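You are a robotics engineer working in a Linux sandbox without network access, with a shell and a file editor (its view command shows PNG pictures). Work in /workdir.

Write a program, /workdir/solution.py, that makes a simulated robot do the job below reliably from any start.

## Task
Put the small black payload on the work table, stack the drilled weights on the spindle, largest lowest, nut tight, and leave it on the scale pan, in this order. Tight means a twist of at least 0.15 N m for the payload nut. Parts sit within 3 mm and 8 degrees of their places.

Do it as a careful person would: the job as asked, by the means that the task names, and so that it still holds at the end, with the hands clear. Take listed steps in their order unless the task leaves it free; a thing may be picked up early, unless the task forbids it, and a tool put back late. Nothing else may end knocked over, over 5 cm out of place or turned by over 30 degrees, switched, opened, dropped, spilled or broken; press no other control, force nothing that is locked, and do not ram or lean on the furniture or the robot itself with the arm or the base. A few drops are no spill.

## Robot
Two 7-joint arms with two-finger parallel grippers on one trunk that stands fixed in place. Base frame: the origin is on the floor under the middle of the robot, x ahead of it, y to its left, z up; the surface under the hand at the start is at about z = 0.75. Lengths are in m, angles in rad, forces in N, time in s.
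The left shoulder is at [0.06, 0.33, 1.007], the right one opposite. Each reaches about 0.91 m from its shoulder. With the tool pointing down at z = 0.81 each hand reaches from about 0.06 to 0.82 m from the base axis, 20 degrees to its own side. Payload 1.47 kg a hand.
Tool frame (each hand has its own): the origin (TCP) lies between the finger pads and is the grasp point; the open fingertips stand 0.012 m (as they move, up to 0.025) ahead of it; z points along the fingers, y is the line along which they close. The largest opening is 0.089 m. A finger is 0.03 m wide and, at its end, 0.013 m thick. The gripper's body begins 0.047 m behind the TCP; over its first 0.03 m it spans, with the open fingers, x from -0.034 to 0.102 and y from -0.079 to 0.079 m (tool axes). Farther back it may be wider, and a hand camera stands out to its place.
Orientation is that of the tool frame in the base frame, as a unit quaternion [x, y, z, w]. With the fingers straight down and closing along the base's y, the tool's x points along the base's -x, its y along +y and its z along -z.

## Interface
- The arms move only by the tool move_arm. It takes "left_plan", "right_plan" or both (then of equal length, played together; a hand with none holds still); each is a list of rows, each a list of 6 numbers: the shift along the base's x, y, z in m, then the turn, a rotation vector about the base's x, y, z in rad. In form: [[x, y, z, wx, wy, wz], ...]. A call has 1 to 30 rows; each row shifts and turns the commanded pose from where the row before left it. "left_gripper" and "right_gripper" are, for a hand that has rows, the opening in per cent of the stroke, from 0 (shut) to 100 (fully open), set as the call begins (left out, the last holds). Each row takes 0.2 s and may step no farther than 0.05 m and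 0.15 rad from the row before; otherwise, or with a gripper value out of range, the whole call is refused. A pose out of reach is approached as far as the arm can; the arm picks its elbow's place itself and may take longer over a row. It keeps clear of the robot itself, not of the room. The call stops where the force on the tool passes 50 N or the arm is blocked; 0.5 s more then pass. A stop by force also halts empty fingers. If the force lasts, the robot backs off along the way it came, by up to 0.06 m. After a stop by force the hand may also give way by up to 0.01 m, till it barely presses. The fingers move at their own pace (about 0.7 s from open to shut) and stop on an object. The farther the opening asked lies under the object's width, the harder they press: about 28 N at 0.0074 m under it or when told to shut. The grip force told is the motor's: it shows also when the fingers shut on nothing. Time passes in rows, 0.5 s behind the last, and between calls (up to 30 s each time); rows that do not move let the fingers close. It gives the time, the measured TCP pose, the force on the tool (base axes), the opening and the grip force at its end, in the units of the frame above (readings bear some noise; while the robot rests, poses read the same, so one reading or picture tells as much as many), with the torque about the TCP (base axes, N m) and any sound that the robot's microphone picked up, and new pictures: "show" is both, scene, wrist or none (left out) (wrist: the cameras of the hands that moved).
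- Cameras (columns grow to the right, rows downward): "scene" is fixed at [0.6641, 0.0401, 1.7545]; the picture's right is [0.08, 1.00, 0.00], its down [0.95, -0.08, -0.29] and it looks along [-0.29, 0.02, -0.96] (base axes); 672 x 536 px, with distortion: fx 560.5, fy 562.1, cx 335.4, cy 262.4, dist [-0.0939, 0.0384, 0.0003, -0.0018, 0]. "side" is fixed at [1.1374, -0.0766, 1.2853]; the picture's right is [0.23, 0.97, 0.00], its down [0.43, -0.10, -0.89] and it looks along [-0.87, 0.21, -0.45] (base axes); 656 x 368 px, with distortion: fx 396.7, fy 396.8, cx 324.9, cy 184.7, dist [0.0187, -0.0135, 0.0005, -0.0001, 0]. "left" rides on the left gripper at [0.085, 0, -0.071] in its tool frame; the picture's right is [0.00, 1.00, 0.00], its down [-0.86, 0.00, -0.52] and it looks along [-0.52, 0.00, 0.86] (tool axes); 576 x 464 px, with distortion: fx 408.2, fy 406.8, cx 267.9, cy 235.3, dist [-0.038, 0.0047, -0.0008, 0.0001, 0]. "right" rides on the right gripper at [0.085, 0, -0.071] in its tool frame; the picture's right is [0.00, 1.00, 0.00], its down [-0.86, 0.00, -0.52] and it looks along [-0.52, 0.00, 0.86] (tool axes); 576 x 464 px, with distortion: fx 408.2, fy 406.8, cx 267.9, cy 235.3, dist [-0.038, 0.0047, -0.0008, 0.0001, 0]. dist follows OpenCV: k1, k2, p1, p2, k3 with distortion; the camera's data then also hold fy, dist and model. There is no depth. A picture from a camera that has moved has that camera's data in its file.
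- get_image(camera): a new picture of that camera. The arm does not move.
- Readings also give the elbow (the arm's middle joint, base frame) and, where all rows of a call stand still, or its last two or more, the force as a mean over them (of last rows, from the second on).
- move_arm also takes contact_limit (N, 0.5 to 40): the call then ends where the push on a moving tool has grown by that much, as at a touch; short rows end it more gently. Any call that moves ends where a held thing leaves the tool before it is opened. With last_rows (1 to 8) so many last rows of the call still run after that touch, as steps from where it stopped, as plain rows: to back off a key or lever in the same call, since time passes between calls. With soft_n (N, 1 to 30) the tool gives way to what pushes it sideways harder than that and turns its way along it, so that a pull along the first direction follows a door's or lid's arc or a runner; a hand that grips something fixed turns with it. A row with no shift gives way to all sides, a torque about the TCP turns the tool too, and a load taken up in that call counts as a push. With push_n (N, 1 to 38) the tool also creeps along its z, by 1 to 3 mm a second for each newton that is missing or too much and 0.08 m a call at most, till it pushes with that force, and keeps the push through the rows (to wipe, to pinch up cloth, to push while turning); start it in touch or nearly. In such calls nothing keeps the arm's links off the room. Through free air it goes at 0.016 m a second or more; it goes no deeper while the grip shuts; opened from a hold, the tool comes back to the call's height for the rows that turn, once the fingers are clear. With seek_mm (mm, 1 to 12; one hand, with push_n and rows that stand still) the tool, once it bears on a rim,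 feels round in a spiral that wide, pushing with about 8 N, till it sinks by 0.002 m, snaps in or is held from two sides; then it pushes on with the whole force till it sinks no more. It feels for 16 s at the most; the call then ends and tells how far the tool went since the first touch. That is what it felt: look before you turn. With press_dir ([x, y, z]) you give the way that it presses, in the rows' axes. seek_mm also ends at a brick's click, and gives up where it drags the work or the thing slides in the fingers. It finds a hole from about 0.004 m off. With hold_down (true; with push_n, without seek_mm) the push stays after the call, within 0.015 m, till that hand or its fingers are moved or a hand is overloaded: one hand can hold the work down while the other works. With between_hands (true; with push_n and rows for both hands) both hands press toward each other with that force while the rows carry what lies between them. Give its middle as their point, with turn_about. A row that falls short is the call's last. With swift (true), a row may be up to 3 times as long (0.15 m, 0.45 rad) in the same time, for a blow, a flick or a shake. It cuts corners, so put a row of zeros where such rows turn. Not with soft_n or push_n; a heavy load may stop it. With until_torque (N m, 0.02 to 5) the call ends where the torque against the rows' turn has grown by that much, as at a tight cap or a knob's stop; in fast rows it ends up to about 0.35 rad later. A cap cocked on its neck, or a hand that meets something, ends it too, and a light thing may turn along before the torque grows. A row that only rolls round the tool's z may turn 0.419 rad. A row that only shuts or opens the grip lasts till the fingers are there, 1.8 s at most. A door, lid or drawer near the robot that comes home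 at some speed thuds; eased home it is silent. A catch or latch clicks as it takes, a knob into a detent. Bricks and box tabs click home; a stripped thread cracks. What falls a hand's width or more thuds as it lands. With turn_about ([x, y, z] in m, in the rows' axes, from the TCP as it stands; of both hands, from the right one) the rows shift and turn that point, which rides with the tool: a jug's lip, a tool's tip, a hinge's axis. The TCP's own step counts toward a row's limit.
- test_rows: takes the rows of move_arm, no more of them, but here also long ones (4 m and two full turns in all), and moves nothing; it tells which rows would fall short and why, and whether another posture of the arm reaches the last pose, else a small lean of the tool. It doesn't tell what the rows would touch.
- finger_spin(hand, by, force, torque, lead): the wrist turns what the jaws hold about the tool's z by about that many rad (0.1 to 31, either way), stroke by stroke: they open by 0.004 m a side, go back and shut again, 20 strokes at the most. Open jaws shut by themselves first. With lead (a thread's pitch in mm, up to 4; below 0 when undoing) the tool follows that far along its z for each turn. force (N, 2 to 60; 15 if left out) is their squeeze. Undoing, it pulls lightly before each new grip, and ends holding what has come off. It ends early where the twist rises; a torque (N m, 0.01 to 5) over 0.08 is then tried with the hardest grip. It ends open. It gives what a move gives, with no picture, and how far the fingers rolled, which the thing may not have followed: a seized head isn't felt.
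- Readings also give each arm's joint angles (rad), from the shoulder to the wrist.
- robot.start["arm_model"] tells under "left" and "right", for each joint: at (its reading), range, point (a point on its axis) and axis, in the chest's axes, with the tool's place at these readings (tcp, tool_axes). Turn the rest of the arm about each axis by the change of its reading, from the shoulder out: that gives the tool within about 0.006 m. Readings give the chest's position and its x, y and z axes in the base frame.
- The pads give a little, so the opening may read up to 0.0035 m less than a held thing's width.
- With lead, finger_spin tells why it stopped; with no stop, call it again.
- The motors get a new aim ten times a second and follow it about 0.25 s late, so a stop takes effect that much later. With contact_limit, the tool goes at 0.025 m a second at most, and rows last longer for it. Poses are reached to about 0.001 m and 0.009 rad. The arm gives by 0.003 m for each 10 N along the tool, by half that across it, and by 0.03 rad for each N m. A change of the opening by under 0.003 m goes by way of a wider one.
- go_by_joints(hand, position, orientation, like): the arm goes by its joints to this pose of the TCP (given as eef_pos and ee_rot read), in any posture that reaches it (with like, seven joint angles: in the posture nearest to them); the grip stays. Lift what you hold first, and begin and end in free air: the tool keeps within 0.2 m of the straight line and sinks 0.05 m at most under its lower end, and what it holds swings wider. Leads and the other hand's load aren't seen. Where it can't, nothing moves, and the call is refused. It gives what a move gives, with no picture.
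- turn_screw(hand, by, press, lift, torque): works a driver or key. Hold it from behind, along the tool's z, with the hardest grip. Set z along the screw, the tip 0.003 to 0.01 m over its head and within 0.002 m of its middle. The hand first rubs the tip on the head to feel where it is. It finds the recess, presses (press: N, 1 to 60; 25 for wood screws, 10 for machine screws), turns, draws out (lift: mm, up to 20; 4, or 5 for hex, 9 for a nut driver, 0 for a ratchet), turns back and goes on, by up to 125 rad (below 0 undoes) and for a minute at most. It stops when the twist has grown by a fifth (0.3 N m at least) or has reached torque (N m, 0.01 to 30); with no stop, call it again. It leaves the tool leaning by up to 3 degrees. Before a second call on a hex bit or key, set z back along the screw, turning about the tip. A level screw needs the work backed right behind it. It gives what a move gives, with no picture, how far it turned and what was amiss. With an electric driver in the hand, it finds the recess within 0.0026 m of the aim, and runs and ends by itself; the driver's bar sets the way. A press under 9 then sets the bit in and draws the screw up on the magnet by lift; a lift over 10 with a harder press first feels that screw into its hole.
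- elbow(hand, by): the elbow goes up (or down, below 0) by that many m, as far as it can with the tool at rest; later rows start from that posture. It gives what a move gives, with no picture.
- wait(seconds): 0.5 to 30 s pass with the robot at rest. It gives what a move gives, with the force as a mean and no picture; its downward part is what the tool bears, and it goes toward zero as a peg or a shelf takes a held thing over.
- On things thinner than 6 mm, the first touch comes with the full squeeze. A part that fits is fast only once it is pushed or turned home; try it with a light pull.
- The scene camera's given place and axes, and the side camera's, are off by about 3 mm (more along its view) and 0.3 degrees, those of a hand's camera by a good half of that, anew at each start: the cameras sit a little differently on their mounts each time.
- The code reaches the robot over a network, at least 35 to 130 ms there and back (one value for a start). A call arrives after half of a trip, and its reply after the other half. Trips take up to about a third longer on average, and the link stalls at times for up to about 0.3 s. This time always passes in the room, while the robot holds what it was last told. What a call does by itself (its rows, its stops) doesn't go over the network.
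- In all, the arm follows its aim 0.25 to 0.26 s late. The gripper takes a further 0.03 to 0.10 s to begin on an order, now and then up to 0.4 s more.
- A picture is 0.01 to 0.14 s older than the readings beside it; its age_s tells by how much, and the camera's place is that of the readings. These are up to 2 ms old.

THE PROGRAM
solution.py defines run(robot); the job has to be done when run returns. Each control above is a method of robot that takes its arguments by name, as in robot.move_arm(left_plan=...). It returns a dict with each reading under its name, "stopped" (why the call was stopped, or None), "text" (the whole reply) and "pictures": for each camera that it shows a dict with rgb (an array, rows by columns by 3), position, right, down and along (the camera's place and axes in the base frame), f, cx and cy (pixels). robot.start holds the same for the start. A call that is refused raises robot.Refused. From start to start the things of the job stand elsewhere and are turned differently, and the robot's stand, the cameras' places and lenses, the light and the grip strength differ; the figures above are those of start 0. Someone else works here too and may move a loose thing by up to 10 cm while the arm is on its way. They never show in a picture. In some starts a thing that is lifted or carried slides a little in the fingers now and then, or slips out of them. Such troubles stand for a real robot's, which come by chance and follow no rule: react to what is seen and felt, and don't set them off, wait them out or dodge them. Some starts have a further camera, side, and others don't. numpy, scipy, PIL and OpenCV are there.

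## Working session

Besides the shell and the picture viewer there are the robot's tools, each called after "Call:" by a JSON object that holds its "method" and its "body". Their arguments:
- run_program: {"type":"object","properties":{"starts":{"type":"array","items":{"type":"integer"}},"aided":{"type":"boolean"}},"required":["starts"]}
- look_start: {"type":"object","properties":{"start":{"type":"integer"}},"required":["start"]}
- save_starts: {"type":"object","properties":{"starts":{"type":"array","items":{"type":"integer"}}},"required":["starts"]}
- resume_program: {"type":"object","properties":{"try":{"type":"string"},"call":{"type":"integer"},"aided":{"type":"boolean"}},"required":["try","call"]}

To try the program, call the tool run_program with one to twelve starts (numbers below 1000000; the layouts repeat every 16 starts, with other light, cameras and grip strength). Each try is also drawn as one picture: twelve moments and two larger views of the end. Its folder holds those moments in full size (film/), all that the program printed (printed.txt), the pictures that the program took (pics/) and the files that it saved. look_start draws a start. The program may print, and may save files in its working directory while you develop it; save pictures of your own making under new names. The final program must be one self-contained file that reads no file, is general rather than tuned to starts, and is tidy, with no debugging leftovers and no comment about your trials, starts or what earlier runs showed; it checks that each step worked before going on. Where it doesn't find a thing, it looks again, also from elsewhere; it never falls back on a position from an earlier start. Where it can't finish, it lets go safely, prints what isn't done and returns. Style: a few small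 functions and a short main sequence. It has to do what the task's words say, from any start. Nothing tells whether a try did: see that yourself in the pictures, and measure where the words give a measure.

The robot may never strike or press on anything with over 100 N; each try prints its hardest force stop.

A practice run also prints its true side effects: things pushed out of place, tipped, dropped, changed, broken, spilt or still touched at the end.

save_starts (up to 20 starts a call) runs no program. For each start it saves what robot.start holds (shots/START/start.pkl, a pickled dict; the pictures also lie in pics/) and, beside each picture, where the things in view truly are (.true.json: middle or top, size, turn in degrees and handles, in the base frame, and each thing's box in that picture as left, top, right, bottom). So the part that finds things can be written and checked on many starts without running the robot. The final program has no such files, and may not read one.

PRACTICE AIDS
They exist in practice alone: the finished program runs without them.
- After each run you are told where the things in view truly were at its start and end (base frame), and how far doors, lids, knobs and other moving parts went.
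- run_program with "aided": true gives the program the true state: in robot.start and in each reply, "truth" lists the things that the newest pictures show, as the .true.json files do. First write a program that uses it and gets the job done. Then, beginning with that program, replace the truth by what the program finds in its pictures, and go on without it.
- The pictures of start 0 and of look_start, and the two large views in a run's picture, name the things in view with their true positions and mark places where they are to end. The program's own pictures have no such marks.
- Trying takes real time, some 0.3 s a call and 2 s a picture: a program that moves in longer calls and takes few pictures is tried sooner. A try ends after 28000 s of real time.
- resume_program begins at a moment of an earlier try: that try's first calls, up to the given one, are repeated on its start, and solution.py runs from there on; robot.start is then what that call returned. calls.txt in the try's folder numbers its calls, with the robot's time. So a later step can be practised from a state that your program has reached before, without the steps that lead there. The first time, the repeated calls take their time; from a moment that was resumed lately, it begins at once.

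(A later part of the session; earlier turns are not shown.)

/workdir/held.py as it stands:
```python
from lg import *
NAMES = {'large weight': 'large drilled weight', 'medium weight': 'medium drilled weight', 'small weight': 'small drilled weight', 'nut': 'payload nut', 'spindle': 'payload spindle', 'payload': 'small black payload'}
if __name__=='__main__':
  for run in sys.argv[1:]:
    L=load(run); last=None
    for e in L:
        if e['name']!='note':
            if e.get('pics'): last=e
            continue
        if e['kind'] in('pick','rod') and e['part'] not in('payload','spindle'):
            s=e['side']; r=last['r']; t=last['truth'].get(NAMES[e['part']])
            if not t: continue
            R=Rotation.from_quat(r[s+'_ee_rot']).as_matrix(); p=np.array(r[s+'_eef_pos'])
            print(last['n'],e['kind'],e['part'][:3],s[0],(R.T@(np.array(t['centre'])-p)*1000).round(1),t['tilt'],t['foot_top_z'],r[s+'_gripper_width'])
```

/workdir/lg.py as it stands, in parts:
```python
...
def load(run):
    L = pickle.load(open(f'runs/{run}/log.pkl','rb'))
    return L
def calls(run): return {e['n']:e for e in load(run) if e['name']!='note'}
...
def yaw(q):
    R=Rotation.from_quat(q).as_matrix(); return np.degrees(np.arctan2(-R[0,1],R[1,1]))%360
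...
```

Call:
{"method": "run_program", "body": {"starts": [1,2,3,4,5,6,7,8,10,11], "aided": true}}

```text
start 1: the program ran to its end; ended at 485 s after 220 calls; force stops 0; side effects: none; picture: runs/016_start1/film.png
truly, at the start (base frame, m): small black payload middle [0.662, 0.182, 0.875], turned 13.0 degrees; scale pan top [0.665, 0.186, 0.857], turned 5.0 degrees; payload spindle middle [0.415, 0.111, 0.785], turned 2.0 degrees; large drilled weight middle [0.42, -0.033, 0.76], turned 83.0 degrees; medium drilled weight middle [0.511, -0.038, 0.758], turned 174.0 degrees; small drilled weight middle [0.725, -0.133, 0.756], turned -4.0 degrees; payload nut middle [0.613, -0.087, 0.757], turned -92.0 degrees; two kilo iron weight middle [0.551, 0.171, 0.879], turned 40.0 degrees; scale power switch middle [0.495, 0.136, 0.805], turned to 12.0 degrees (shut -12.0, open 12.0); steel scale pan middle [0.609, 0.182, 0.851], turned 5.0 degrees; one kilo iron weight middle [0.45, -0.186, 0.773], turned 4.0 degrees; bench scale middle [0.611, 0.155, 0.802], turned 5.0 degrees
truly, at the end (base frame, m): small black payload middle [0.431, 0.364, 0.768], turned 13.0 degrees; scale pan top [0.665, 0.186, 0.857], turned 5.0 degrees; payload spindle middle [0.663, 0.177, 0.892], turned 51.0 degrees; large drilled weight middle [0.663, 0.177, 0.877], turned 134.0 degrees; medium drilled weight middle [0.664, 0.176, 0.896], turned -115.0 degrees; small drilled weight middle [0.664, 0.176, 0.911], turned 25.0 degrees; payload nut middle [0.663, 0.177, 0.924], turned -71.0 degrees; lid middle [0.42, -0.535, 0.96], turned -55.0 degrees; water bottle middle [0.42, -0.535, 0.856], turned -55.0 degrees; two kilo iron weight middle [0.551, 0.171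, 0.879], turned 40.0 degrees; steel scale pan middle [0.609, 0.182, 0.851], turned 5.0 degrees; zero key middle [0.664, 0.055, 0.821], slid to -0.0 (shut 0.0, open 0.001); tare key middle [0.682, 0.057, 0.821], slid to -0.0 (shut 0.0, open 0.001); unit key middle [0.7, 0.058, 0.821], slid to -0.0 (shut 0.0, open 0.001); pieces key middle [0.66, 0.04, 0.809], slid to -0.0 (shut 0.0, open 0.001)
truly, parts that move: scale power switch turns from -12 (shut) to 12 (open) degrees: 12 at the start, 12 to 12 on the way, 12 at the end; zero key slides from 0 (shut) to 1 (open) mm: -0 at the start, -0 to -0 on the way, -0 at the end; tare key slides from 0 (shut) to 1 (open) mm: -0 at the start, -0 to -0 on the way, -0 at the end; unit key slides from 0 (shut) to 1 (open) mm: -0 at the start, -0 to -0 on the way, -0 at the end; pieces key slides from 0 (shut) to 1 (open) mm: -0 at the start, -0 to -0 on the way, -0 at the end; memory plus key slides from 0 (shut) to 1 (open) mm: -0 at the start, -0 to -0 on the way, -0 at the end; cal key slides from 0 (shut) to 1 (open) mm: -0 at the start, -0 to -0 on the way, -0 at the end; weight case lid turns from 0 (shut) to 105 (open) degrees: -0 at the start, -0 to -0 on the way, -0 at the end
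Could not put the large weight on the spindle: the fingers missed the spindle.
The nut is tight: 0.27 N m.
Could not leave the stack on the pan: the stack does not stand where it was put.
Could not leave the stack on the pan: a place is out of the left arm's reach.
Could not leave the stack on the pan: a place is out of the left arm's reach.
Could not leave the stack on the pan: a place is out of the left arm's reach.
Could not leave the stack on the pan: a place is out of the left arm's reach.
Not done: leave the stack on the pan.

start 2: the program ran to its end; ended at 745 s after 366 calls; force stops 0; side effects: none; picture: runs/016_start2/film.png
truly, at the start (base frame, m): small black payload middle [0.59, 0.218, 0.875], turned 12.0 degrees; scale pan top [0.594, 0.223, 0.857], turned 4.0 degrees; payload spindle middle [0.553, -0.05, 0.785], turned -127.0 degrees; large drilled weight middle [0.452, -0.011, 0.76], turned -137.0 degrees; medium drilled weight middle [0.721, 0.062, 0.758], turned -130.0 degrees; small drilled weight middle [0.727, -0.103, 0.756], turned -105.0 degrees; payload nut middle [0.381, -0.034, 0.757], turned -44.0 degrees; two kilo iron weight middle [0.48, 0.209, 0.879], turned 40.0 degrees; steel scale pan middle [0.538, 0.219, 0.851], turned 4.0 degrees; scale power switch middle [0.423, 0.175, 0.805], turned to 12.0 degrees (shut -12.0, open 12.0); bench scale middle [0.54, 0.193, 0.802], turned 4.0 degrees; zero key middle [0.591, 0.092, 0.821], slid to -0.0 (shut 0.0, open 0.001); one kilo iron weight middle [0.4, -0.186, 0.773], turned 4.0 degrees; tare key middle [0.609, 0.093, 0.821], slid to -0.0 (shut 0.0, open 0.001); pieces key middle [0.587, 0.077, 0.809], slid to -0.0 (shut 0.0, open 0.001); unit key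 middle [0.627, 0.094, 0.821], slid to -0.0 (shut 0.0, open 0.001)
truly, at the end (base frame, m): small black payload middle [0.728, 0.268, 0.768], turned 11.0 degrees; scale pan top [0.594, 0.223, 0.857], turned 4.0 degrees; payload spindle middle [0.412, -0.095, 0.785], turned 144.0 degrees; large drilled weight middle [0.412, -0.094, 0.77], turned 149.0 degrees; medium drilled weight middle [0.412, -0.094, 0.789], turned -105.0 degrees; small drilled weight middle [0.411, -0.094, 0.804], turned -86.0 degrees; payload nut middle [0.412, -0.095, 0.818], turned -158.0 degrees; lid middle [0.37, -0.535, 0.96], turned -55.0 degrees; water bottle middle [0.37, -0.535, 0.856], turned -55.0 degrees; two kilo iron weight middle [0.48, 0.209, 0.879], turned 40.0 degrees; steel scale pan middle [0.538, 0.219, 0.851], turned 4.0 degrees; unit key middle [0.627, 0.094, 0.821], slid to -0.0 (shut 0.0, open 0.001); tare key middle [0.609, 0.093, 0.821], slid to -0.0 (shut 0.0, open 0.001); zero key middle [0.591, 0.092, 0.821], slid to -0.0 (shut 0.0, open 0.001); ballast tub middle [0.478, -0.512, 0.793], turned 28.0 degrees; cal key middle [0.623, 0.079, 0.809], slid to -0.0 (shut 0.0, open 0.001)
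truly, parts that move: scale power switch turns from -12 (shut) to 12 (open) degrees: 12 at the start, 12 to 12 on the way, 12 at the end; zero key slides from 0 (shut) to 1 (open) mm: -0 at the start, -0 to -0 on the way, -0 at the end; tare key slides from 0 (shut) to 1 (open) mm: -0 at the start, -0 to -0 on the way, -0 at the end; pieces key slides from 0 (shut) to 1 (open) mm: -0 at the start, -0 to -0 on the way, -0 at the end; unit key slides from 0 (shut) to 1 (open) mm: -0 at the start, -0 to -0 on the way, -0 at the end; cal key slides from 0 (shut) to 1 (open) mm: -0 at the start, -0 to -0 on the way, -0 at the end; memory plus key slides from 0 (shut) to 1 (open) mm: -0 at the start, -0 to -0 on the way, -0 at the end; weight case lid turns from 0 (shut) to 105 (open) degrees: -0 at the start, -0 to -0 on the way, -0 at the end
Could not put the large weight on the spindle: the large weight slipped out of the fingers.
Could not put the small weight on the spindle: the fingers missed the small weight.
Could not run the nut down: the fingers missed the nut.
Could not run the nut down: the fingers missed the nut.
Could not run the nut down: the fingers missed the nut.
Could not run the nut down: the stack is not where it was seen.
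Could not run the nut down: the stack is not where it was seen.
Not done: run the nut down; tighten the nut; leave the stack on the pan.

start 3: the program ran to its end; ended at 550 s after 265 calls; force stops 0; side effects: none; picture: runs/016_start3/film.png
truly, at the start (base frame, m): small black payload middle [0.512, 0.266, 0.875], turned 9.0 degrees; work table top [0.707, -0.15, 0.75], turned 0.0 degrees; scale pan top [0.516, 0.271, 0.857], turned 1.0 degrees; payload spindle middle [0.376, -0.003, 0.785], turned -121.0 degrees; large drilled weight middle [0.289, 0.192, 0.76], turned -21.0 degrees; medium drilled weight middle [0.538, 0.043, 0.758], turned -12.0 degrees; small drilled weight middle [0.684, 0.056, 0.756], turned 106.0 degrees; payload nut middle [0.672, -0.08, 0.757], turned 146.0 degrees; two kilo iron weight middle [0.401, 0.262, 0.879], turned 37.0 degrees; one kilo iron weight middle [0.35, -0.136, 0.773], turned 4.0 degrees; five hundred gram iron weight middle [0.446, -0.128, 0.769], turned -6.0 degrees; wooden weight tray middle [0.44, -0.135, 0.758], turned 0.0 degrees; hundred gram iron weight middle [0.518, -0.106, 0.764], turned -12.0 degrees; two hundred gram iron weight middle [0.518, -0.16, 0.766], turned 10.0 degrees; steel scale pan middle [0.46, 0.27, 0.851], turned 1.0 degrees; lab beaker middle [0.468, -0.312, 0.797], turned 65.0 degrees
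truly, at the end (base frame, m): small black payload middle [0.653, 0.26, 0.768], turned 12.0 degrees; work table top [0.707, -0.15, 0.75], turned 0.0 degrees; scale pan top [0.516, 0.271, 0.857], turned 1.0 degrees; payload spindle middle [0.509, 0.263, 0.892], turned -54.0 degrees; large drilled weight middle [0.51, 0.263, 0.877], turned 41.0 degrees; medium drilled weight middle [0.51, 0.263, 0.896], turned 56.0 degrees; small drilled weight middle [0.51, 0.263, 0.911], turned 176.0 degrees; payload nut middle [0.509, 0.263, 0.924], turned -175.0 degrees; lid middle [0.32, -0.485, 0.96], turned -55.0 degrees; water bottle middle [0.32, -0.485, 0.856], turned -55.0 degrees; ballast tub middle [0.428, -0.462, 0.793], turned 28.0 degrees; lab beaker middle [0.468, -0.312, 0.797], turned 65.0 degrees
truly, parts that move: scale power switch turns from -12 (shut) to 12 (open) degrees: 12 at the start, 12 to 12 on the way, 12 at the end; zero key slides from 0 (shut) to 1 (open) mm: -0 at the start, -0 to -0 on the way, -0 at the end; tare key slides from 0 (shut) to 1 (open) mm: -0 at the start, -0 to -0 on the way, -0 at the end; unit key slides from 0 (shut) to 1 (open) mm: -0 at the start, -0 to -0 on the way, -0 at the end; pieces key slides from 0 (shut) to 1 (open) mm: -0 at the start, -0 to -0 on the way, -0 at the end; memory plus key slides from 0 (shut) to 1 (open) mm: -0 at the start, -0 to -0 on the way, -0 at the end; cal key slides from 0 (shut) to 1 (open) mm: -0 at the start, -0 to -0 on the way, -0 at the end; weight case lid turns from 0 (shut) to 105 (open) degrees: -0 at the start, -0 to -0 on the way, -0 at the end
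Could not put the payload on the table: the payload slipped out of the fingers.
Could not put the large weight on the spindle: the large weight slipped out of the fingers.
Could not put the large weight on the spindle: the large weight slipped out of the fingers.
The nut is tight: 0.23 N m.
Could not leave the stack on the pan: the stack does not stand where it was put.
Could not leave the stack on the pan: a place is out of the left arm's reach.
Could not leave the stack on the pan: a place is out of the left arm's reach.
Could not leave the stack on the pan: a place is out of the left arm's reach.
Could not leave the stack on the pan: a place is out of the left arm's reach.
Not done: leave the stack on the pan.

start 4: the program ran to its end; ended at 467 s after 218 calls; force stops 0; side effects: none; picture: runs/016_start4/film.png
truly, at the start (base frame, m): small black payload middle [0.477, 0.238, 0.875], turned 2.0 degrees; work table top [0.657, -0.15, 0.75], turned 0.0 degrees; scale pan top [0.481, 0.242, 0.857], turned -6.0 degrees; payload spindle middle [0.281, -0.001, 0.785], turned -74.0 degrees; large drilled weight middle [0.538, 0.013, 0.76], turned 116.0 degrees; medium drilled weight middle [0.243, 0.083, 0.758], turned -30.0 degrees; small drilled weight middle [0.464, -0.004, 0.756], turned -114.0 degrees; payload nut middle [0.643, 0.036, 0.757], turned -6.0 degrees; two kilo iron weight middle [0.366, 0.249, 0.879], turned 29.0 degrees; steel scale pan middle [0.425, 0.248, 0.851], turned -6.0 degrees; scale power switch middle [0.304, 0.225, 0.805], turned to 12.0 degrees (shut -12.0, open 12.0); five hundred gram iron weight middle [0.396, -0.128, 0.769], turned -6.0 degrees; zero key middle [0.455, 0.114, 0.821], slid to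 -0.0 (shut 0.0, open 0.001); pieces key middle [0.448, 0.099, 0.809], slid to -0.0 (shut 0.0, open 0.001); tare key middle [0.473, 0.112, 0.821], slid to -0.0 (shut 0.0, open 0.001); memory plus key middle [0.466, 0.097, 0.809], slid to -0.0 (shut 0.0, open 0.001)
truly, at the end (base frame, m): small black payload middle [0.624, 0.235, 0.768], turned 2.0 degrees; work table top [0.657, -0.15, 0.75], turned 0.0 degrees; scale pan top [0.481, 0.242, 0.857], turned -6.0 degrees; payload spindle middle [0.479, 0.237, 0.892], turned -8.0 degrees; large drilled weight middle [0.48, 0.237, 0.877], turned -178.0 degrees; medium drilled weight middle [0.478, 0.237, 0.896], turned 36.0 degrees; small drilled weight middle [0.479, 0.237, 0.911], turned -46.0 degrees; payload nut middle [0.479, 0.237, 0.924], turned 51.0 degrees; lid middle [0.27, -0.485, 0.96], turned -55.0 degrees; water bottle middle [0.27, -0.485, 0.856], turned -55.0 degrees; ballast tub middle [0.378, -0.462, 0.793], turned 28.0 degrees; jar lid middle [0.585, -0.415, 0.834], turned -35.0 degrees; lab beaker middle [0.418, -0.312, 0.797], turned 65.0 degrees
truly, parts that move: scale power switch turns from -12 (shut) to 12 (open) degrees: 12 at the start, 12 to 12 on the way, 12 at the end; zero key slides from 0 (shut) to 1 (open) mm: -0 at the start, -0 to -0 on the way, -0 at the end; pieces key slides from 0 (shut) to 1 (open) mm: -0 at the start, -0 to -0 on the way, -0 at the end; tare key slides from 0 (shut) to 1 (open) mm: -0 at the start, -0 to -0 on the way, -0 at the end; memory plus key slides from 0 (shut) to 1 (open) mm: -0 at the start, -0 to -0 on the way, -0 at the end; unit key slides from 0 (shut) to 1 (open) mm: -0 at the start, -0 to -0 on the way, -0 at the end; cal key slides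 from 0 (shut) to 1 (open) mm: -0 at the start, -0 to -0 on the way, -0 at the end; weight case lid turns from 0 (shut) to 105 (open) degrees: -0 at the start, -0 to -0 on the way, -0 at the end
Could not put the large weight on the spindle: the spindle is not where it was seen.
Could not put the small weight on the spindle: the fingers missed the small weight.
The nut is tight: 0.26 N m.
Done.

start 5: the program ran to its end; ended at 650 s after 314 calls; force stops 0; side effects: none; picture: runs/016_start5/film.png
truly, at the start (base frame, m): small black payload middle [0.495, 0.317, 0.875], turned 9.0 degrees; work table top [0.657, -0.05, 0.75], turned 0.0 degrees; scale pan top [0.499, 0.321, 0.857], turned 1.0 degrees; payload spindle middle [0.259, 0.249, 0.785], turned -35.0 degrees; large drilled weight middle [0.395, 0.087, 0.76], turned -153.0 degrees; medium drilled weight middle [0.548, 0.099, 0.758], turned -80.0 degrees; small drilled weight middle [0.3, 0.079, 0.756], turned -66.0 degrees; payload nut middle [0.616, 0.152, 0.757], turned -100.0 degrees; two kilo iron weight middle [0.384, 0.314, 0.879], turned 37.0 degrees; steel scale pan middle [0.443, 0.321, 0.851], turned 1.0 degrees; one kilo iron weight middle [0.3, -0.036, 0.773], turned 4.0 degrees; bench scale middle [0.443, 0.294, 0.802], turned 1.0 degrees; scale power switch middle [0.326, 0.283, 0.805], turned to 12.0 degrees (shut -12.0, open 12.0); five hundred gram iron weight middle [0.396, -0.028, 0.769], turned -6.0 degrees; wooden weight tray middle [0.39, -0.035, 0.758], turned 0.0 degrees; lid middle [0.27, -0.385, 0.96], turned -55.0 degrees
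truly, at the end (base frame, m): small black payload middle [0.644, 0.315, 0.768], turned 9.0 degrees; scale pan top [0.499, 0.321, 0.857], turned 1.0 degrees; payload spindle middle [0.293, -0.111, 0.785], turned 56.0 degrees; large drilled weight middle [0.293, -0.111, 0.77], turned -11.0 degrees; medium drilled weight middle [0.292, -0.111, 0.789], turned 106.0 degrees; small drilled weight middle [0.294, -0.112, 0.804], turned 88.0 degrees; payload nut middle [0.293, -0.111, 0.817], turned -19.0 degrees; lid middle [0.27, -0.385, 0.96], turned -55.0 degrees; water bottle middle [0.27, -0.385, 0.856], turned -55.0 degrees; pencil middle [0.301, -0.599, 0.825], turned 1.0 degrees; ballast tub middle [0.378, -0.362, 0.793], turned 28.0 degrees; pen pot middle [0.285, -0.6, 0.799], turned 0.0 degrees
truly, parts that move: scale power switch turns from -12 (shut) to 12 (open) degrees: 12 at the start, 12 to 12 on the way, 12 at the end; zero key slides from 0 (shut) to 1 (open) mm: -0 at the start, -0 to -0 on the way, -0 at the end; tare key slides from 0 (shut) to 1 (open) mm: -0 at the start, -0 to -0 on the way, -0 at the end; unit key slides from 0 (shut) to 1 (open) mm: -0 at the start, -0 to -0 on the way, -0 at the end; pieces key slides from 0 (shut) to 1 (open) mm: -0 at the start, -0 to -0 on the way, -0 at the end; memory plus key slides from 0 (shut) to 1 (open) mm: -0 at the start, -0 to -0 on the way, -0 at the end; weight case lid turns from 0 (shut) to 105 (open) degrees: -0 at the start, -0 to -0 on the way, -0 at the end; cal key slides from 0 (shut) to 1 (open) mm: -0 at the start, -0 to -0 on the way, -0 at the end
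Could not run the nut down: the fingers missed the nut.
Could not run the nut down: the fingers missed the nut.
Could not run the nut down: the fingers missed the nut.
Could not run the nut down: the stack is not where it was seen.
Could not run the nut down: the stack is not where it was seen.
Not done: run the nut down; tighten the nut; leave the stack on the pan.

start 6: the program ran to its end; ended at 431 s after 199 calls; force stops 0; side effects: none; picture: runs/016_start6/film.png
truly, at the start (base frame, m): small black payload middle [0.555, 0.187, 0.875], turned 14.0 degrees; work table top [0.707, -0.2, 0.75], turned 0.0 degrees; scale pan top [0.559, 0.191, 0.857], turned 6.0 degrees; payload spindle middle [0.486, -0.041, 0.785], turned -158.0 degrees; large drilled weight middle [0.383, -0.067, 0.76], turned 19.0 degrees; medium drilled weight middle [0.675, 0.019, 0.758], turned 76.0 degrees; small drilled weight middle [0.3, -0.064, 0.756], turned -168.0 degrees; payload nut middle [0.557, -0.056, 0.757], turned 70.0 degrees; two kilo iron weight middle [0.445, 0.174, 0.879], turned 42.0 degrees; steel scale pan middle [0.503, 0.186, 0.851], turned 6.0 degrees; scale power switch middle [0.389, 0.138, 0.805], turned to 12.0 degrees (shut -12.0, open 12.0); one kilo iron weight middle [0.35, -0.186, 0.773], turned 4.0 degrees; five hundred gram iron weight middle [0.446, -0.178, 0.769], turned -6.0 degrees; bench scale middle [0.506, 0.159, 0.802], turned 6.0 degrees; wooden weight tray middle [0.44, -0.185, 0.758], turned 0.0 degrees; hundred gram iron weight middle [0.518, -0.156, 0.764], turned -12.0 degrees
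truly, at the end (base frame, m): small black payload middle [0.696, 0.188, 0.768], turned 14.0 degrees; scale pan top [0.559, 0.191, 0.857], turned 6.0 degrees; payload spindle middle [0.555, 0.184, 0.892], turned -96.0 degrees; large drilled weight middle [0.555, 0.185, 0.877], turned 45.0 degrees; medium drilled weight middle [0.556, 0.184, 0.896], turned 62.0 degrees; small drilled weight middle [0.555, 0.185, 0.911], turned 69.0 degrees; payload nut middle [0.555, 0.184, 0.924], turned 110.0 degrees; lid middle [0.32, -0.535, 0.96], turned -55.0 degrees; water bottle middle [0.32, -0.535, 0.856], turned -55.0 degrees; two kilo iron weight middle [0.445, 0.174, 0.879], turned 42.0 degrees; steel scale pan middle [0.503, 0.186, 0.851], turned 6.0 degrees; ballast tub middle [0.428, -0.512, 0.793], turned 28.0 degrees; unit key middle [0.596, 0.064, 0.821], slid to -0.0 (shut 0.0, open 0.001); lab beaker middle [0.468, -0.362, 0.797], turned 65.0 degrees; tare key middle [0.578, 0.062, 0.821], slid to -0.0 (shut 0.0, open 0.001); zero key middle [0.56, 0.06, 0.821], slid to -0.0 (shut 0.0, open 0.001)
truly, parts that move: scale power switch turns from -12 (shut) to 12 (open) degrees: 12 at the start, 12 to 12 on the way, 12 at the end; zero key slides from 0 (shut) to 1 (open) mm: -0 at the start, -0 to -0 on the way, -0 at the end; tare key slides from 0 (shut) to 1 (open) mm: -0 at the start, -0 to -0 on the way, -0 at the end; unit key slides from 0 (shut) to 1 (open) mm: -0 at the start, -0 to -0 on the way, -0 at the end; pieces key slides from 0 (shut) to 1 (open) mm: -0 at the start, -0 to -0 on the way, -0 at the end; memory plus key slides from 0 (shut) to 1 (open) mm: -0 at the start, -0 to -0 on the way, -0 at the end; cal key slides from 0 (shut) to 1 (open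) mm: -0 at the start, -0 to -0 on the way, -0 at the end; weight case lid turns from 0 (shut) to 105 (open) degrees: -0 at the start, -0 to -0 on the way, -0 at the end
The nut is tight: 0.22 N m.
Done.

start 7: the program ran to its end; ended at 744 s after 360 calls; force stops 0; side effects: none; picture: runs/016_start7/film.png
truly, at the start (base frame, m): small black payload middle [0.54, 0.173, 0.875], turned 8.0 degrees; work table top [0.707, -0.2, 0.75], turned 0.0 degrees; scale pan top [0.544, 0.177, 0.857], turned 0.0 degrees; payload spindle middle [0.298, -0.07, 0.785], turned -159.0 degrees; large drilled weight middle [0.313, 0.016, 0.76], turned 124.0 degrees; medium drilled weight middle [0.293, 0.119, 0.758], turned -103.0 degrees; small drilled weight middle [0.684, 0.15, 0.756], turned -129.0 degrees; payload nut middle [0.483, -0.037, 0.757], turned -160.0 degrees; two kilo iron weight middle [0.429, 0.171, 0.879], turned 36.0 degrees; steel scale pan middle [0.488, 0.177, 0.851], turned 0.0 degrees; scale power switch middle [0.37, 0.141, 0.805], turned to 12.0 degrees (shut -12.0, open 12.0); bench scale middle [0.488, 0.151, 0.802], turned 0.0 degrees; zero key middle [0.532, 0.047, 0.821], slid to -0.0 (shut 0.0, open 0.001); pieces key middle [0.527, 0.032, 0.809], slid to -0.0 (shut 0.0, open 0.001); tare key middle [0.55, 0.047, 0.821], slid to -0.0 (shut 0.0, open 0.001); one kilo iron weight middle [0.35, -0.186, 0.773], turned 4.0 degrees
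truly, at the end (base frame, m): small black payload middle [0.697, 0.253, 0.768], turned 8.0 degrees; work table top [0.707, -0.2, 0.75], turned 0.0 degrees; scale pan top [0.544, 0.177, 0.857], turned 0.0 degrees; payload spindle middle [0.541, 0.174, 0.892], turned -83.0 degrees; large drilled weight middle [0.541, 0.173, 0.877], turned 159.0 degrees; medium drilled weight middle [0.541, 0.173, 0.896], turned 33.0 degrees; small drilled weight middle [0.54, 0.174, 0.911], turned -57.0 degrees; payload nut middle [0.541, 0.174, 0.924], turned -111.0 degrees; lid middle [0.32, -0.535, 0.96], turned -55.0 degrees; water bottle middle [0.32, -0.535, 0.856], turned -55.0 degrees; steel scale pan middle [0.488, 0.177, 0.851], turned 0.0 degrees; ballast tub middle [0.428, -0.512, 0.793], turned 28.0 degrees; two kilo iron weight middle [0.429, 0.171, 0.879], turned 36.0 degrees; lab beaker middle [0.468, -0.362, 0.797], turned 65.0 degrees; unit key middle [0.568, 0.047, 0.821], slid to -0.0 (shut 0.0, open 0.001); tare key middle [0.55, 0.047, 0.821], slid to -0.0 (shut 0.0, open 0.001)
truly, parts that move: scale power switch turns from -12 (shut) to 12 (open) degrees: 12 at the start, 12 to 12 on the way, 12 at the end; zero key slides from 0 (shut) to 1 (open) mm: -0 at the start, -0 to -0 on the way, -0 at the end; pieces key slides from 0 (shut) to 1 (open) mm: -0 at the start, -0 to -0 on the way, -0 at the end; tare key slides from 0 (shut) to 1 (open) mm: -0 at the start, -0 to -0 on the way, -0 at the end; unit key slides from 0 (shut) to 1 (open) mm: -0 at the start, -0 to -0 on the way, -0 at the end; memory plus key slides from 0 (shut) to 1 (open) mm: -0 at the start, -0 to -0 on the way, -0 at the end; cal key slides from 0 (shut) to 1 (open) mm: -0 at the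 start, -0 to -0 on the way, -0 at the end; weight case lid turns from 0 (shut) to 105 (open) degrees: -0 at the start, -0 to -0 on the way, -0 at the end
The nut is tight: 0.22 N m.
Could not leave the stack on the pan: the stack does not stand where it was put.
Could not leave the stack on the pan: the stack is not where it was seen.
Could not leave the stack on the pan: the stack is not where it was seen.
Could not leave the stack on the pan: the fingers missed the stack.
Could not leave the stack on the pan: the stack is not where it was seen.
Not done: leave the stack on the pan.

start 8: the program ran to its end; ended at 791 s after 366 calls; force stops 0; side effects: none; picture: runs/016_start8/film.png
truly, at the start (base frame, m): small black payload middle [0.657, 0.182, 0.875], turned -5.0 degrees; work table top [0.757, -0.2, 0.75], turned 0.0 degrees; scale pan top [0.661, 0.185, 0.857], turned -13.0 degrees; payload spindle middle [0.396, 0.058, 0.785], turned -10.0 degrees; large drilled weight middle [0.425, -0.045, 0.76], turned 19.0 degrees; medium drilled weight middle [0.506, -0.065, 0.758], turned -84.0 degrees; small drilled weight middle [0.61, -0.031, 0.756], turned -19.0 degrees; payload nut middle [0.671, -0.06, 0.757], turned -138.0 degrees; two kilo iron weight middle [0.548, 0.204, 0.879], turned 23.0 degrees; scale power switch middle [0.484, 0.187, 0.805], turned to 12.0 degrees (shut -12.0, open 12.0); steel scale pan middle [0.607, 0.197, 0.851], turned -12.0 degrees; one kilo iron weight middle [0.4, -0.186, 0.773], turned 4.0 degrees; five hundred gram iron weight middle [0.496, -0.178, 0.769], turned -6.0 degrees; bench scale middle [0.601, 0.171, 0.802], turned -12.0 degrees; zero key middle [0.621, 0.06, 0.821], slid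 to -0.0 (shut 0.0, open 0.001); wooden weight tray middle [0.49, -0.185, 0.758], turned 0.0 degrees
truly, at the end (base frame, m): small black payload middle [0.409, 0.25, 0.768], turned 135.0 degrees; work table top [0.757, -0.2, 0.75], turned 0.0 degrees; scale pan top [0.661, 0.185, 0.857], turned -13.0 degrees; payload spindle middle [0.657, 0.178, 0.892], turned 40.0 degrees; large drilled weight middle [0.658, 0.177, 0.877], turned 25.0 degrees; medium drilled weight middle [0.658, 0.177, 0.896], turned -95.0 degrees; small drilled weight middle [0.658, 0.177, 0.911], turned 29.0 degrees; payload nut middle [0.657, 0.178, 0.924], turned -120.0 degrees; lid middle [0.37, -0.535, 0.96], turned -55.0 degrees; water bottle middle [0.37, -0.535, 0.856], turned -55.0 degrees; two kilo iron weight middle [0.538, 0.198, 0.879], turned 34.0 degrees; steel scale pan middle [0.607, 0.197, 0.851], turned -12.0 degrees; zero key middle [0.621, 0.06, 0.821], slid to -0.0 (shut 0.0, open 0.001); tare key middle [0.639, 0.056, 0.821], slid to -0.0 (shut 0.0, open 0.001); unit key middle [0.657, 0.052, 0.821], slid to -0.0 (shut 0.0, open 0.001); ballast tub middle [0.478, -0.512, 0.793], turned 28.0 degrees
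truly, parts that move: scale power switch turns from -12 (shut) to 12 (open) degrees: 12 at the start, 12 to 12 on the way, 12 at the end; zero key slides from 0 (shut) to 1 (open) mm: -0 at the start, -0 to -0 on the way, -0 at the end; pieces key slides from 0 (shut) to 1 (open) mm: -0 at the start, -0 to -0 on the way, -0 at the end; tare key slides from 0 (shut) to 1 (open) mm: -0 at the start, -0 to -0 on the way, -0 at the end; unit key slides from 0 (shut) to 1 (open) mm: -0 at the start, -0 to -0 on the way, -0 at the end; memory plus key slides from 0 (shut) to 1 (open) mm: -0 at the start, -0 to -0 on the way, -0 at the end; cal key slides from 0 (shut) to 1 (open) mm: -0 at the start, -0 to -0 on the way, -0 at the end
Could not put the large weight on the spindle: the fingers missed the large weight.
The nut is tight: 0.27 N m.
Could not leave the stack on the pan: the stack does not stand where it was put.
Could not leave the stack on the pan: the stack is not where it was seen.
Could not leave the stack on the pan: the stack is not where it was seen.
Could not leave the stack on the pan: the fingers missed the stack.
Could not leave the stack on the pan: the stack is not where it was seen.
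Not done: leave the stack on the pan.

start 10: the program ran to its end; ended at 501 s after 228 calls; force stops 0; side effects: none; picture: runs/016_start10/film.png
truly, at the start (base frame, m): small black payload middle [0.59, 0.223, 0.875], turned 8.0 degrees; work table top [0.757, -0.15, 0.75], turned 0.0 degrees; scale pan top [0.594, 0.227, 0.857], turned 0.0 degrees; payload spindle middle [0.369, 0.135, 0.785], turned 54.0 degrees; large drilled weight middle [0.444, 0.007, 0.76], turned 113.0 degrees; medium drilled weight middle [0.595, -0.008, 0.758], turned 21.0 degrees; small drilled weight middle [0.695, 0.142, 0.756], turned 91.0 degrees; payload nut middle [0.365, -0.014, 0.757], turned -174.0 degrees; two kilo iron weight middle [0.479, 0.221, 0.879], turned 36.0 degrees; one kilo iron weight middle [0.4, -0.136, 0.773], turned 4.0 degrees; scale power switch middle [0.42, 0.191, 0.805], turned to 12.0 degrees (shut -12.0, open 12.0); steel scale pan middle [0.538, 0.227, 0.851], turned 0.0 degrees; lid middle [0.37, -0.485, 0.96], turned -55.0 degrees; five hundred gram iron weight middle [0.496, -0.128, 0.769], turned -6.0 degrees; wooden weight tray middle [0.49, -0.135, 0.758], turned 0.0 degrees; steel weighing bowl middle [0.4, -0.3, 0.774], turned 0.0 degrees
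truly, at the end (base frame, m): small black payload middle [0.734, 0.261, 0.768], turned 8.0 degrees; work table top [0.757, -0.15, 0.75], turned 0.0 degrees; scale pan top [0.594, 0.227, 0.857], turned 0.0 degrees; payload spindle middle [0.362, 0.092, 0.785], turned 54.0 degrees; large drilled weight middle [0.362, 0.092, 0.77], turned 32.0 degrees; medium drilled weight middle [0.602, -0.014, 0.766], turned 51.0 degrees; small drilled weight middle [0.695, 0.142, 0.756], turned 91.0 degrees; payload nut middle [0.365, -0.014, 0.757], turned -174.0 degrees; lid middle [0.37, -0.485, 0.96], turned -55.0 degrees; water bottle middle [0.37, -0.485, 0.856], turned -55.0 degrees; two kilo iron weight middle [0.479, 0.221, 0.879], turned 36.0 degrees; steel scale pan middle [0.538, 0.227, 0.851], turned 0.0 degrees; unit key middle [0.618, 0.097, 0.821], slid to -0.0 (shut 0.0, open 0.001); tare key middle [0.6, 0.097, 0.821], slid to -0.0 (shut 0.0, open 0.001); zero key middle [0.582, 0.097, 0.821], slid to -0.0 (shut 0.0, open 0.001); ballast tub middle [0.478, -0.462, 0.793], turned 28.0 degrees
truly, parts that move: scale power switch turns from -12 (shut) to 12 (open) degrees: 12 at the start, 12 to 12 on the way, 12 at the end; unit key slides from 0 (shut) to 1 (open) mm: -0 at the start, -0 to -0 on the way, -0 at the end; tare key slides from 0 (shut) to 1 (open) mm: -0 at the start, -0 to -0 on the way, -0 at the end; zero key slides from 0 (shut) to 1 (open) mm: -0 at the start, -0 to -0 on the way, -0 at the end; pieces key slides from 0 (shut) to 1 (open) mm: -0 at the start, -0 to -0 on the way, -0 at the end; memory plus key slides from 0 (shut) to 1 (open) mm: -0 at the start, -0 to -0 on the way, -0 at the end; cal key slides from 0 (shut) to 1 (open)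 mm: -0 at the start, -0 to -0 on the way, -0 at the end; weight case lid turns from 0 (shut) to 105 (open) degrees: -0 at the start, -0 to -0 on the way, -0 at the end
Could not put the medium weight on the spindle: the medium weight slipped out of the fingers.
Could not put the medium weight on the spindle: the medium weight is nowhere to be seen.
Could not put the medium weight on the spindle: the medium weight is nowhere to be seen.
Could not put the medium weight on the spindle: the medium weight is nowhere to be seen.
Could not put the medium weight on the spindle: the medium weight is nowhere to be seen.
Not done: put the medium weight on the spindle; put the small weight on the spindle; put the nut on the spindle; run the nut down; tighten the nut; leave the stack on the pan.

start 11: the program ran to its end; ended at 896 s after 419 calls; force stops 0; side effects: none; picture: runs/016_start11/film.png
truly, at the start (base frame, m): small black payload middle [0.49, 0.223, 0.875], turned 8.0 degrees; work table top [0.657, -0.15, 0.75], turned 0.0 degrees; scale pan top [0.494, 0.227, 0.857], turned 0.0 degrees; payload spindle middle [0.259, 0.174, 0.785], turned -114.0 degrees; large drilled weight middle [0.348, 0.01, 0.76], turned -94.0 degrees; medium drilled weight middle [0.248, 0.005, 0.758], turned 103.0 degrees; small drilled weight middle [0.62, 0.133, 0.756], turned -175.0 degrees; payload nut middle [0.604, -0.051, 0.757], turned 99.0 degrees; two kilo iron weight middle [0.379, 0.221, 0.879], turned 36.0 degrees; steel scale pan middle [0.438, 0.227, 0.851], turned 0.0 degrees; scale power switch middle [0.32, 0.191, 0.805], turned to 12.0 degrees (shut -12.0, open 12.0); bench scale middle [0.438, 0.201, 0.802], turned 0.0 degrees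; zero key middle [0.482, 0.097, 0.821], slid to -0.0 (shut 0.0, open 0.001); tare key middle [0.5, 0.097, 0.821], slid to -0.0 (shut 0.0, open 0.001); unit key middle [0.518, 0.097, 0.821], slid to -0.0 (shut 0.0, open 0.001); pieces key middle [0.477, 0.082, 0.809], slid to -0.0 (shut 0.0, open 0.001)
truly, at the end (base frame, m): small black payload middle [0.646, 0.228, 0.768], turned 8.0 degrees; work table top [0.657, -0.15, 0.75], turned 0.0 degrees; scale pan top [0.494, 0.227, 0.857], turned 0.0 degrees; payload spindle middle [0.494, 0.223, 0.892], turned 167.0 degrees; large drilled weight middle [0.494, 0.224, 0.877], turned 162.0 degrees; medium drilled weight middle [0.495, 0.223, 0.896], turned 144.0 degrees; small drilled weight middle [0.495, 0.223, 0.911], turned 21.0 degrees; payload nut middle [0.494, 0.223, 0.924], turned -31.0 degrees; lid middle [0.27, -0.485, 0.96], turned -55.0 degrees; water bottle middle [0.27, -0.485, 0.856], turned -55.0 degrees; ballast tub middle [0.378, -0.462, 0.793], turned 28.0 degrees; jar lid middle [0.585, -0.415, 0.834], turned -35.0 degrees; lab beaker middle [0.418, -0.312, 0.797], turned 65.0 degrees
truly, parts that move: scale power switch turns from -12 (shut) to 12 (open) degrees: 12 at the start, 12 to 12 on the way, 12 at the end; zero key slides from 0 (shut) to 1 (open) mm: -0 at the start, -0 to -0 on the way, -0 at the end; tare key slides from 0 (shut) to 1 (open) mm: -0 at the start, -0 to -0 on the way, -0 at the end; unit key slides from 0 (shut) to 1 (open) mm: -0 at the start, -0 to -0 on the way, -0 at the end; pieces key slides from 0 (shut) to 1 (open) mm: -0 at the start, -0 to -0 on the way, -0 at the end; memory plus key slides from 0 (shut) to 1 (open) mm: -0 at the start, -0 to -0 on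 the way, -0 at the end; cal key slides from 0 (shut) to 1 (open) mm: -0 at the start, -0 to -0 on the way, -0 at the end; weight case lid turns from 0 (shut) to 105 (open) degrees: -0 at the start, -0 to -0 on the way, -0 at the end
Could not put the large weight on the spindle: the fingers missed the spindle.
Could not run the nut down: the fingers missed the nut.
The nut is tight: 0.26 N m.
Could not leave the stack on the pan: the stack does not stand where it was put.
Could not leave the stack on the pan: the stack is not where it was seen.
Could not leave the stack on the pan: the stack is not where it was seen.
Could not leave the stack on the pan: the fingers missed the stack.
Could not leave the stack on the pan: the stack is not where it was seen.
Not done: leave the stack on the pan.
```

```bash
cd /workdir; cat runs/016_start2/trace.txt | cut -c1-170; echo; grep -v "sight_rod\|take_hold\|enters" runs/016_start5/trace.txt | cut -c1-170
```

```text
12 t22 look_around ({spi: ([0.554,-0.048],0.97),lar: ([0.454,-0.009],0.88),med: ([0.722,0.064],0.89),sma: ([0.727,-0.1],0.8),nut: ([0.379,-0.033],0.96),pay: ([0.591,0.217
15 t42 approach (pay,l,([0.591,0.218,0.883]),yaw,192,tilt,0,room,33.0,([1.4,0.1],0.0,0))
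18 t52 take_hold (pay,[-0.2,0.2,26.4],([1.4,0.1],0.0,0))
25 t66 put_on_table [0.728 0.269 0.939]
25 t66 clear_pan 
36 t81 calibrate (left,[-0.4,-0.4,-3.8,-1.8,-1.1,1.4],([-0.7,0.3],))
49 t102 calibrate (right,[0.8,0.1,-0.9,-1.5,1.9,-0.1],([-0.5,0.1],))
53 t110 approach (lar,r,([ 0.451,-0.007, 0.778]),yaw,102,tilt,8,room,8.0,([-0.1,0.5],0.0,0))
57 t123 take_hold (lar,[-1.0,0.3,28.8],([-0.5,0.8],0.0,0))
  ! 58 move_arm stopped in row 4 (right hand): the held thing left the tool; the commanded pose is now the measured one []
58 t125 slip_on TROUBLE the large weight slipped out of the fingers
60 t128 free_hands 
73 t151 approach (lar,l,([ 0.447,-0.024, 0.776]),yaw,55,tilt,0,room,6.5,([0.1,-0.4],0.0,0))
77 t165 take_hold (lar,[-0.5,-0.0,24.7],([0.6,-0.1],0.0,0))
82 t170 sight_rod (([-0.6,0.6],),hex,[0.0,0.0],slid,[0.0,-0.0,0.0],([0.2,-0.1],0.6,0))
85 t179 enters (True,[-0.1,-0.2,-60.5],61.0)
87 t181 slip_on 
90 t186 approach (med,l,([0.718,0.062,0.779]),yaw,170,tilt,8,room,14.4,([0.6,-0.1],0.0,0))
94 t198 take_hold (med,[-0.9,0.1,27.9],([0.5,-0.4],0.0,0))
99 t205 sight_rod (([-0.5,0.2],),hex,[0.7,0.0],slid,[-0.0,-0.1,-0.0],([-0.2,0.4],0.2,0))
102 t213 enters (True,[-0.0,-0.5,-39.2],40.0)
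104 t215 slip_on 
108 t223 approach (sma,r,([ 0.724,-0.101, 0.78 ]),yaw,135,tilt,8,room,12.0,([-0.2,-0.2],0.0,0))
111 t233 take_hold TROUBLE the fingers missed the small weight
111 t233 slip_on TROUBLE the fingers missed the small weight
113 t236 free_hands 
119 t250 approach (sma,r,([ 0.807,-0.097, 0.782]),yaw,202,tilt,24,room,-8.0,([0.1,-0.1],0.0,0))
123 t266 take_hold (sma,[-2.9,-0.1,33.1],([0.6,0.7],0.0,0))
128 t273 sight_rod (([0.3,0.3],),hex,[1.0,0.4],slid,[-3.2,-1.2,-1.4],([-3.1,-0.0],0.3,0))
130 t277 enters (False,[0.2,0.9,0.1],23.0)
133 t280 sight_rod (([0.1,0.3],),hex,[0.9,0.3],slid,[-0.8,0.5,-0.4],([-0.5,-0.8],-0.1,0))
136 t286 enters (True,[-0.1,-0.5,-23.1],23.0)
138 t289 slip_on 
141 t294 approach (nut,r,([ 0.381,-0.034, 0.778]),yaw,180,tilt,0,room,14.4,([-0.0,0.5],0.0,0))
145 t305 take_hold (nut,[-1.0,0.5,27.9],([-0.8,0.0],0.0,1))
150 t311 sight_rod (([0.4,0.0],),hex,[1.1,0.0],slid,[0.0,-0.1,0.1],([-0.6,-0.3],-0.3,1))
152 t315 enters (False,[-0.1,0.3,-1.4],10.0)
155 t318 sight_rod (([0.6,0.3],),hex,[1.2,0.2],slid,[0.0,-0.1,0.1],([-0.6,-0.8],-0.2,1))
157 t323 enters (False,[0.6,-0.5,-0.5],10.0)
160 t326 sight_rod (([-0.1,0.2],),hex,[1.2,0.1],slid,[0.0,-0.1,0.1],([-1.1,-0.5],0.3,1))
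162 t331 enters (True,[-0.3,0.1,-3.7],10.0)
164 t333 slip_on 
170 t348 reach_nut ([0.0,-0.3],0.0,0)
179 t375 turn_nut TROUBLE the fingers missed the nut
181 t377 free_hands 
189 t390 reach_nut ([0.9,0.4],0.0,0)
198 t417 turn_nut TROUBLE the fingers missed the nut
200 t419 free_hands 
247 t505 reach_nut ([0.9,1.2],0.0,0)
260 t546 turn_nut TROUBLE the fingers missed the nut
262 t549 free_hands 
307 t628 reach_nut TROUBLE the stack is not where it was seen
307 t628 turn_nut TROUBLE the stack is not where it was seen
308 t630 free_hands 
364 t739 reach_nut TROUBLE the stack is not where it was seen
364 t739 turn_nut TROUBLE the stack is not where it was seen
365 t741 free_hands 
cpu 88

12 t23 look_around ({spi: ([0.257,0.25],0.92),lar: ([0.399,0.087],0.9),med: ([0.549,0.101],0.8),sma: ([0.299,0.08],0.98),nut: ([0.618,0.151],0.95),pay: ([0.499,0.314],0.6
18 t50 approach (pay,l,([0.499,0.317,0.883]),yaw,189,tilt,0,room,34.2,([3.9,-0.4],0.0,0))
28 t73 put_on_table [0.647 0.317 0.94 ]
28 t73 clear_pan 
32 t82 approach (spi,r,([0.259,0.247,0.82 ]),yaw,60,tilt,0,room,28.0,([-0.4,-2.1],0.0,0))
42 t111 put_on_table [ 0.438 -0.149  0.94 ]
53 t127 calibrate (right,[1.0,1.3,1.9,0.6,-1.4,1.9],([0.0,0.5],))
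66 t145 calibrate (left,[-0.7,2.2,-3.7,-1.4,-0.8,3.4],([-0.3,0.3],))
70 t151 approach (lar,l,([0.395,0.087,0.776]),yaw,87,tilt,0,room,36.0,([0.3,0.1],0.0,0))
84 t182 slip_on 
87 t186 approach (med,l,([0.548,0.099,0.777]),yaw,101,tilt,0,room,24.0,([-0.1,0.1],0.0,0))
101 t214 slip_on 
104 t218 approach (sma,l,([0.3  ,0.079,0.778]),yaw,114,tilt,0,room,16.0,([0.1,0.3],0.0,0))
118 t245 slip_on 
121 t249 approach (nut,l,([0.615,0.153,0.778]),yaw,140,tilt,0,room,14.4,([-0.7,0.9],0.0,0))
144 t290 slip_on 
149 t301 reach_nut ([0.5,-0.6],0.0,0)
158 t327 turn_nut TROUBLE the fingers missed the nut
160 t330 free_hands 
168 t341 reach_nut ([-0.0,-0.3],0.0,0)
173 t355 turn_nut TROUBLE the fingers missed the nut
175 t358 free_hands 
183 t370 reach_nut ([-0.1,-0.5],0.0,0)
208 t446 turn_nut TROUBLE the fingers missed the nut
210 t448 free_hands 
255 t534 reach_nut TROUBLE the stack is not where it was seen
255 t534 turn_nut TROUBLE the stack is not where it was seen
256 t535 free_hands 
312 t644 reach_nut TROUBLE the stack is not where it was seen
312 t644 turn_nut TROUBLE the stack is not where it was seen
313 t646 free_hands 
cpu 82
```

```bash
cd /workdir && cat > drops.py <<'EOF'
from lg import *
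from held import NAMES
for run in sys.argv[1:]:
    L=load(run); C={e['n']:e for e in L if e['name']!='note'}; part=None
    for e in L:
        if e['name']=='note':
            if e['kind']=='pick': part=e['part']; side=e['side']; n0=e['n']; z0=C[n0]['r'][side+'_eef_pos'][2]; t0=C[n0]['r']['time']; p0=C[n0]['r'][side+'_eef_pos']; tilt=e.get('tilt',0)
            continue
        r=e['r']
        if part and ('left the tool' in str(r.get('stopped')) or (e['n']>n0 and side+'_gripper_width' in r and r[side+'_gripper_width']<.002)):
            later=[(m,C[m]['truth'][NAMES[part]]) for m in C if m>e['n'] and C[m]['truth'] and NAMES[part] in C[m]['truth']]
            t=later[0][1] if later else None
            print(run,e['n'],part,side[0],'tilt',round(np.degrees(tilt)),e['name'],'dt',round(r['time']-t0,1),'picked',np.round(p0,3),'prev',np.round(C[e['n']-1]['r'][side+'_eef_pos'],3),'at',np.round(r[side+'_eef_pos'],3),'->',t and (t['centre'],t['tilt']),[k for k in r if 'sound' in k or 'heard' in k or 'micro' in k], bool(r['stopped']))
            part=None
        elif part and any(k.endswith('_gripper') and k.startswith(side) and v>0 for k,v in e['kw'].items()) and e['n']>n0: part=None
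EOF
python3 drops.py 015_start2 $(ls runs | grep ^016)
```

```text
015_start2 139 medium weight l tilt 0 go_by_joints dt 4.0 picked [0.718 0.063 0.779] prev [0.718 0.063 0.878] at [ 0.72  -0.012  0.879] -> ([0.628, -0.017, 0.758], 0) [] True
016_start10 90 medium weight r tilt 0 move_arm dt 1.6 picked [ 0.594 -0.008  0.777] prev [ 0.594 -0.008  0.777] at [ 0.595 -0.012  0.878] -> ([0.602, -0.014, 0.766], 83) [] False
016_start2 58 large weight r tilt 8 move_arm dt 2.1 picked [ 0.451 -0.007  0.779] prev [ 0.451 -0.007  0.779] at [ 0.45  -0.007  0.879] -> ([0.447, -0.024, 0.76], 0) [] True
016_start3 20 payload l tilt 0 go_by_joints dt 3.6 picked [0.512 0.266 0.883] prev [0.512 0.265 0.902] at [0.672 0.26  0.902] -> ([0.653, 0.26, 0.768], 0) ['heard'] True
016_start3 66 large weight r tilt 0 move_arm dt 2.3 picked [0.282 0.194 0.774] prev [0.282 0.194 0.774] at [0.282 0.193 0.872] -> ([0.287, 0.203, 0.76], 0) [] True
016_start3 87 large weight r tilt -8 move_arm dt 2.1 picked [0.285 0.2   0.777] prev [0.285 0.2   0.777] at [0.284 0.2   0.875] -> ([0.287, 0.202, 0.76], 0) [] True
```

```bash
cd /workdir && python3 - <<'EOF'
from lg import *
for run,a,b in (('016_start2',171,179),('016_start5',170,173),('016_start4',0,0),('016_start6',0,0)):
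    C=calls(run)
    if a==0: a=[n for n in C if 'push_n' in C[n]['kw']][1]; b=a+3
    for n in range(a,b+1):
        e=C[n]; r=e['r']; print(n,e['name'][:4],'t',r['time'],r['left_eef_pos'],round(yaw(r['left_ee_rot'])),r['left_joint angles'],r['left_gripper_width'],r['stopped'],np.round(e['kw'].get('like',[]),2))
EOF
```

```text
171 move t 349.4 [0.5524, -0.0494, 0.8373] 297 [0.679, 0.642, -0.028, 1.52, 0.019, 0.977, 2.691] 0.0253 None []
172 move t 353.1 [0.5547, -0.0499, 0.836] 348 [0.035, 0.862, 0.88, 1.475, -0.703, 1.131, -2.314] 0.0253 None []
173 move t 354.6 [0.5547, -0.05, 0.8361] 348 [0.035, 0.862, 0.878, 1.475, -0.702, 1.131, -2.316] 0.0416 None []
174 go_b t 361.1 [0.5515, -0.0492, 0.8376] 297 [0.689, 0.641, -0.044, 1.522, 0.031, 0.979, 2.684] 0.0427 None [0.66 0.64 0.   1.52 0.   0.98 2.7 ]
175 move t 362.1 [0.5531, -0.049, 0.8389] 297 [0.688, 0.641, -0.042, 1.517, 0.033, 0.983, 2.681] 0.0255 None []
176 move t 365.8 [0.5549, -0.0488, 0.8377] 348 [0.04, 0.85, 0.869, 1.478, -0.695, 1.129, -2.316] 0.0255 None []
177 move t 367.3 [0.5548, -0.0488, 0.8376] 348 [0.04, 0.85, 0.869, 1.482, -0.695, 1.127, -2.316] 0.0422 None []
178 go_b t 373.7 [0.5523, -0.0493, 0.8384] 297 [0.682, 0.641, -0.033, 1.518, 0.023, 0.983, 2.69] 0.0422 None [0.66 0.64 0.   1.52 0.   0.98 2.7 ]
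179 move t 374.9 [0.5523, -0.0493, 0.8383] 297 [0.682, 0.641, -0.033, 1.518, 0.023, 0.983, 2.69] 0.0 None []
170 move t 346.3 [0.3929, -0.1581, 0.8353] 329 [0.234, 0.789, 0.949, 1.656, -0.712, 1.068, -2.279] 0.0254 None []
171 move t 347.7 [0.3926, -0.1582, 0.8353] 329 [0.236, 0.789, 0.948, 1.656, -0.714, 1.07, -2.279] 0.0416 None []
172 go_b t 354.0 [0.3918, -0.1558, 0.8375] 279 [0.977, 0.532, -0.009, 1.698, 0.014, 0.911, 2.693] 0.0421 None [ 0.97  0.53  0.    1.7  -0.    0.91  2.71]
173 move t 355.2 [0.3918, -0.1557, 0.8379] 279 [0.983, 0.531, -0.012, 1.7, 0.005, 0.911, 2.7] 0.0 None []
162 move t 329.3 [0.2817, -0.0023, 0.8365] 329 [0.686, -0.017, 0.297, 2.48, 0.005, 0.677, -2.709] 0.0257 None []
163 move t 330.8 [0.2817, -0.0021, 0.8365] 329 [0.686, -0.019, 0.297, 2.48, 0.007, 0.675, -2.712] 0.041 None []
164 go_b t 337.6 [0.2815, -0.0014, 0.8373] 279 [0.581, -0.023, 0.401, 2.48, 0.016, 0.682, 2.693] 0.041 None [ 0.98 -0.02  0.    2.48 -0.    0.68  2.71]
165 move t 338.9 [0.2818, -0.0014, 0.8375] 279 [0.581, -0.023, 0.4, 2.48, 0.017, 0.682, 2.691] 0.0254 None []
147 move t 302.4 [0.3138, 0.0165, 0.8356] 334 [0.581, -0.007, 0.309, 2.471, 0.002, 0.668, -2.707] 0.0254 None []
148 move t 303.8 [0.3136, 0.0167, 0.8355] 334 [0.583, -0.009, 0.309, 2.473, 0.002, 0.668, -2.707] 0.0415 None []
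149 go_b t 310.6 [0.3139, 0.0182, 0.8378] 285 [0.525, -0.012, 0.363, 2.466, 0.003, 0.686, 2.709] 0.0415 None [ 0.89 -0.01  0.    2.47  0.    0.69  2.71]
150 move t 311.8 [0.3143, 0.0183, 0.838] 284 [0.525, -0.012, 0.361, 2.466, 0.003, 0.686, 2.698] 0.0255 None []
```

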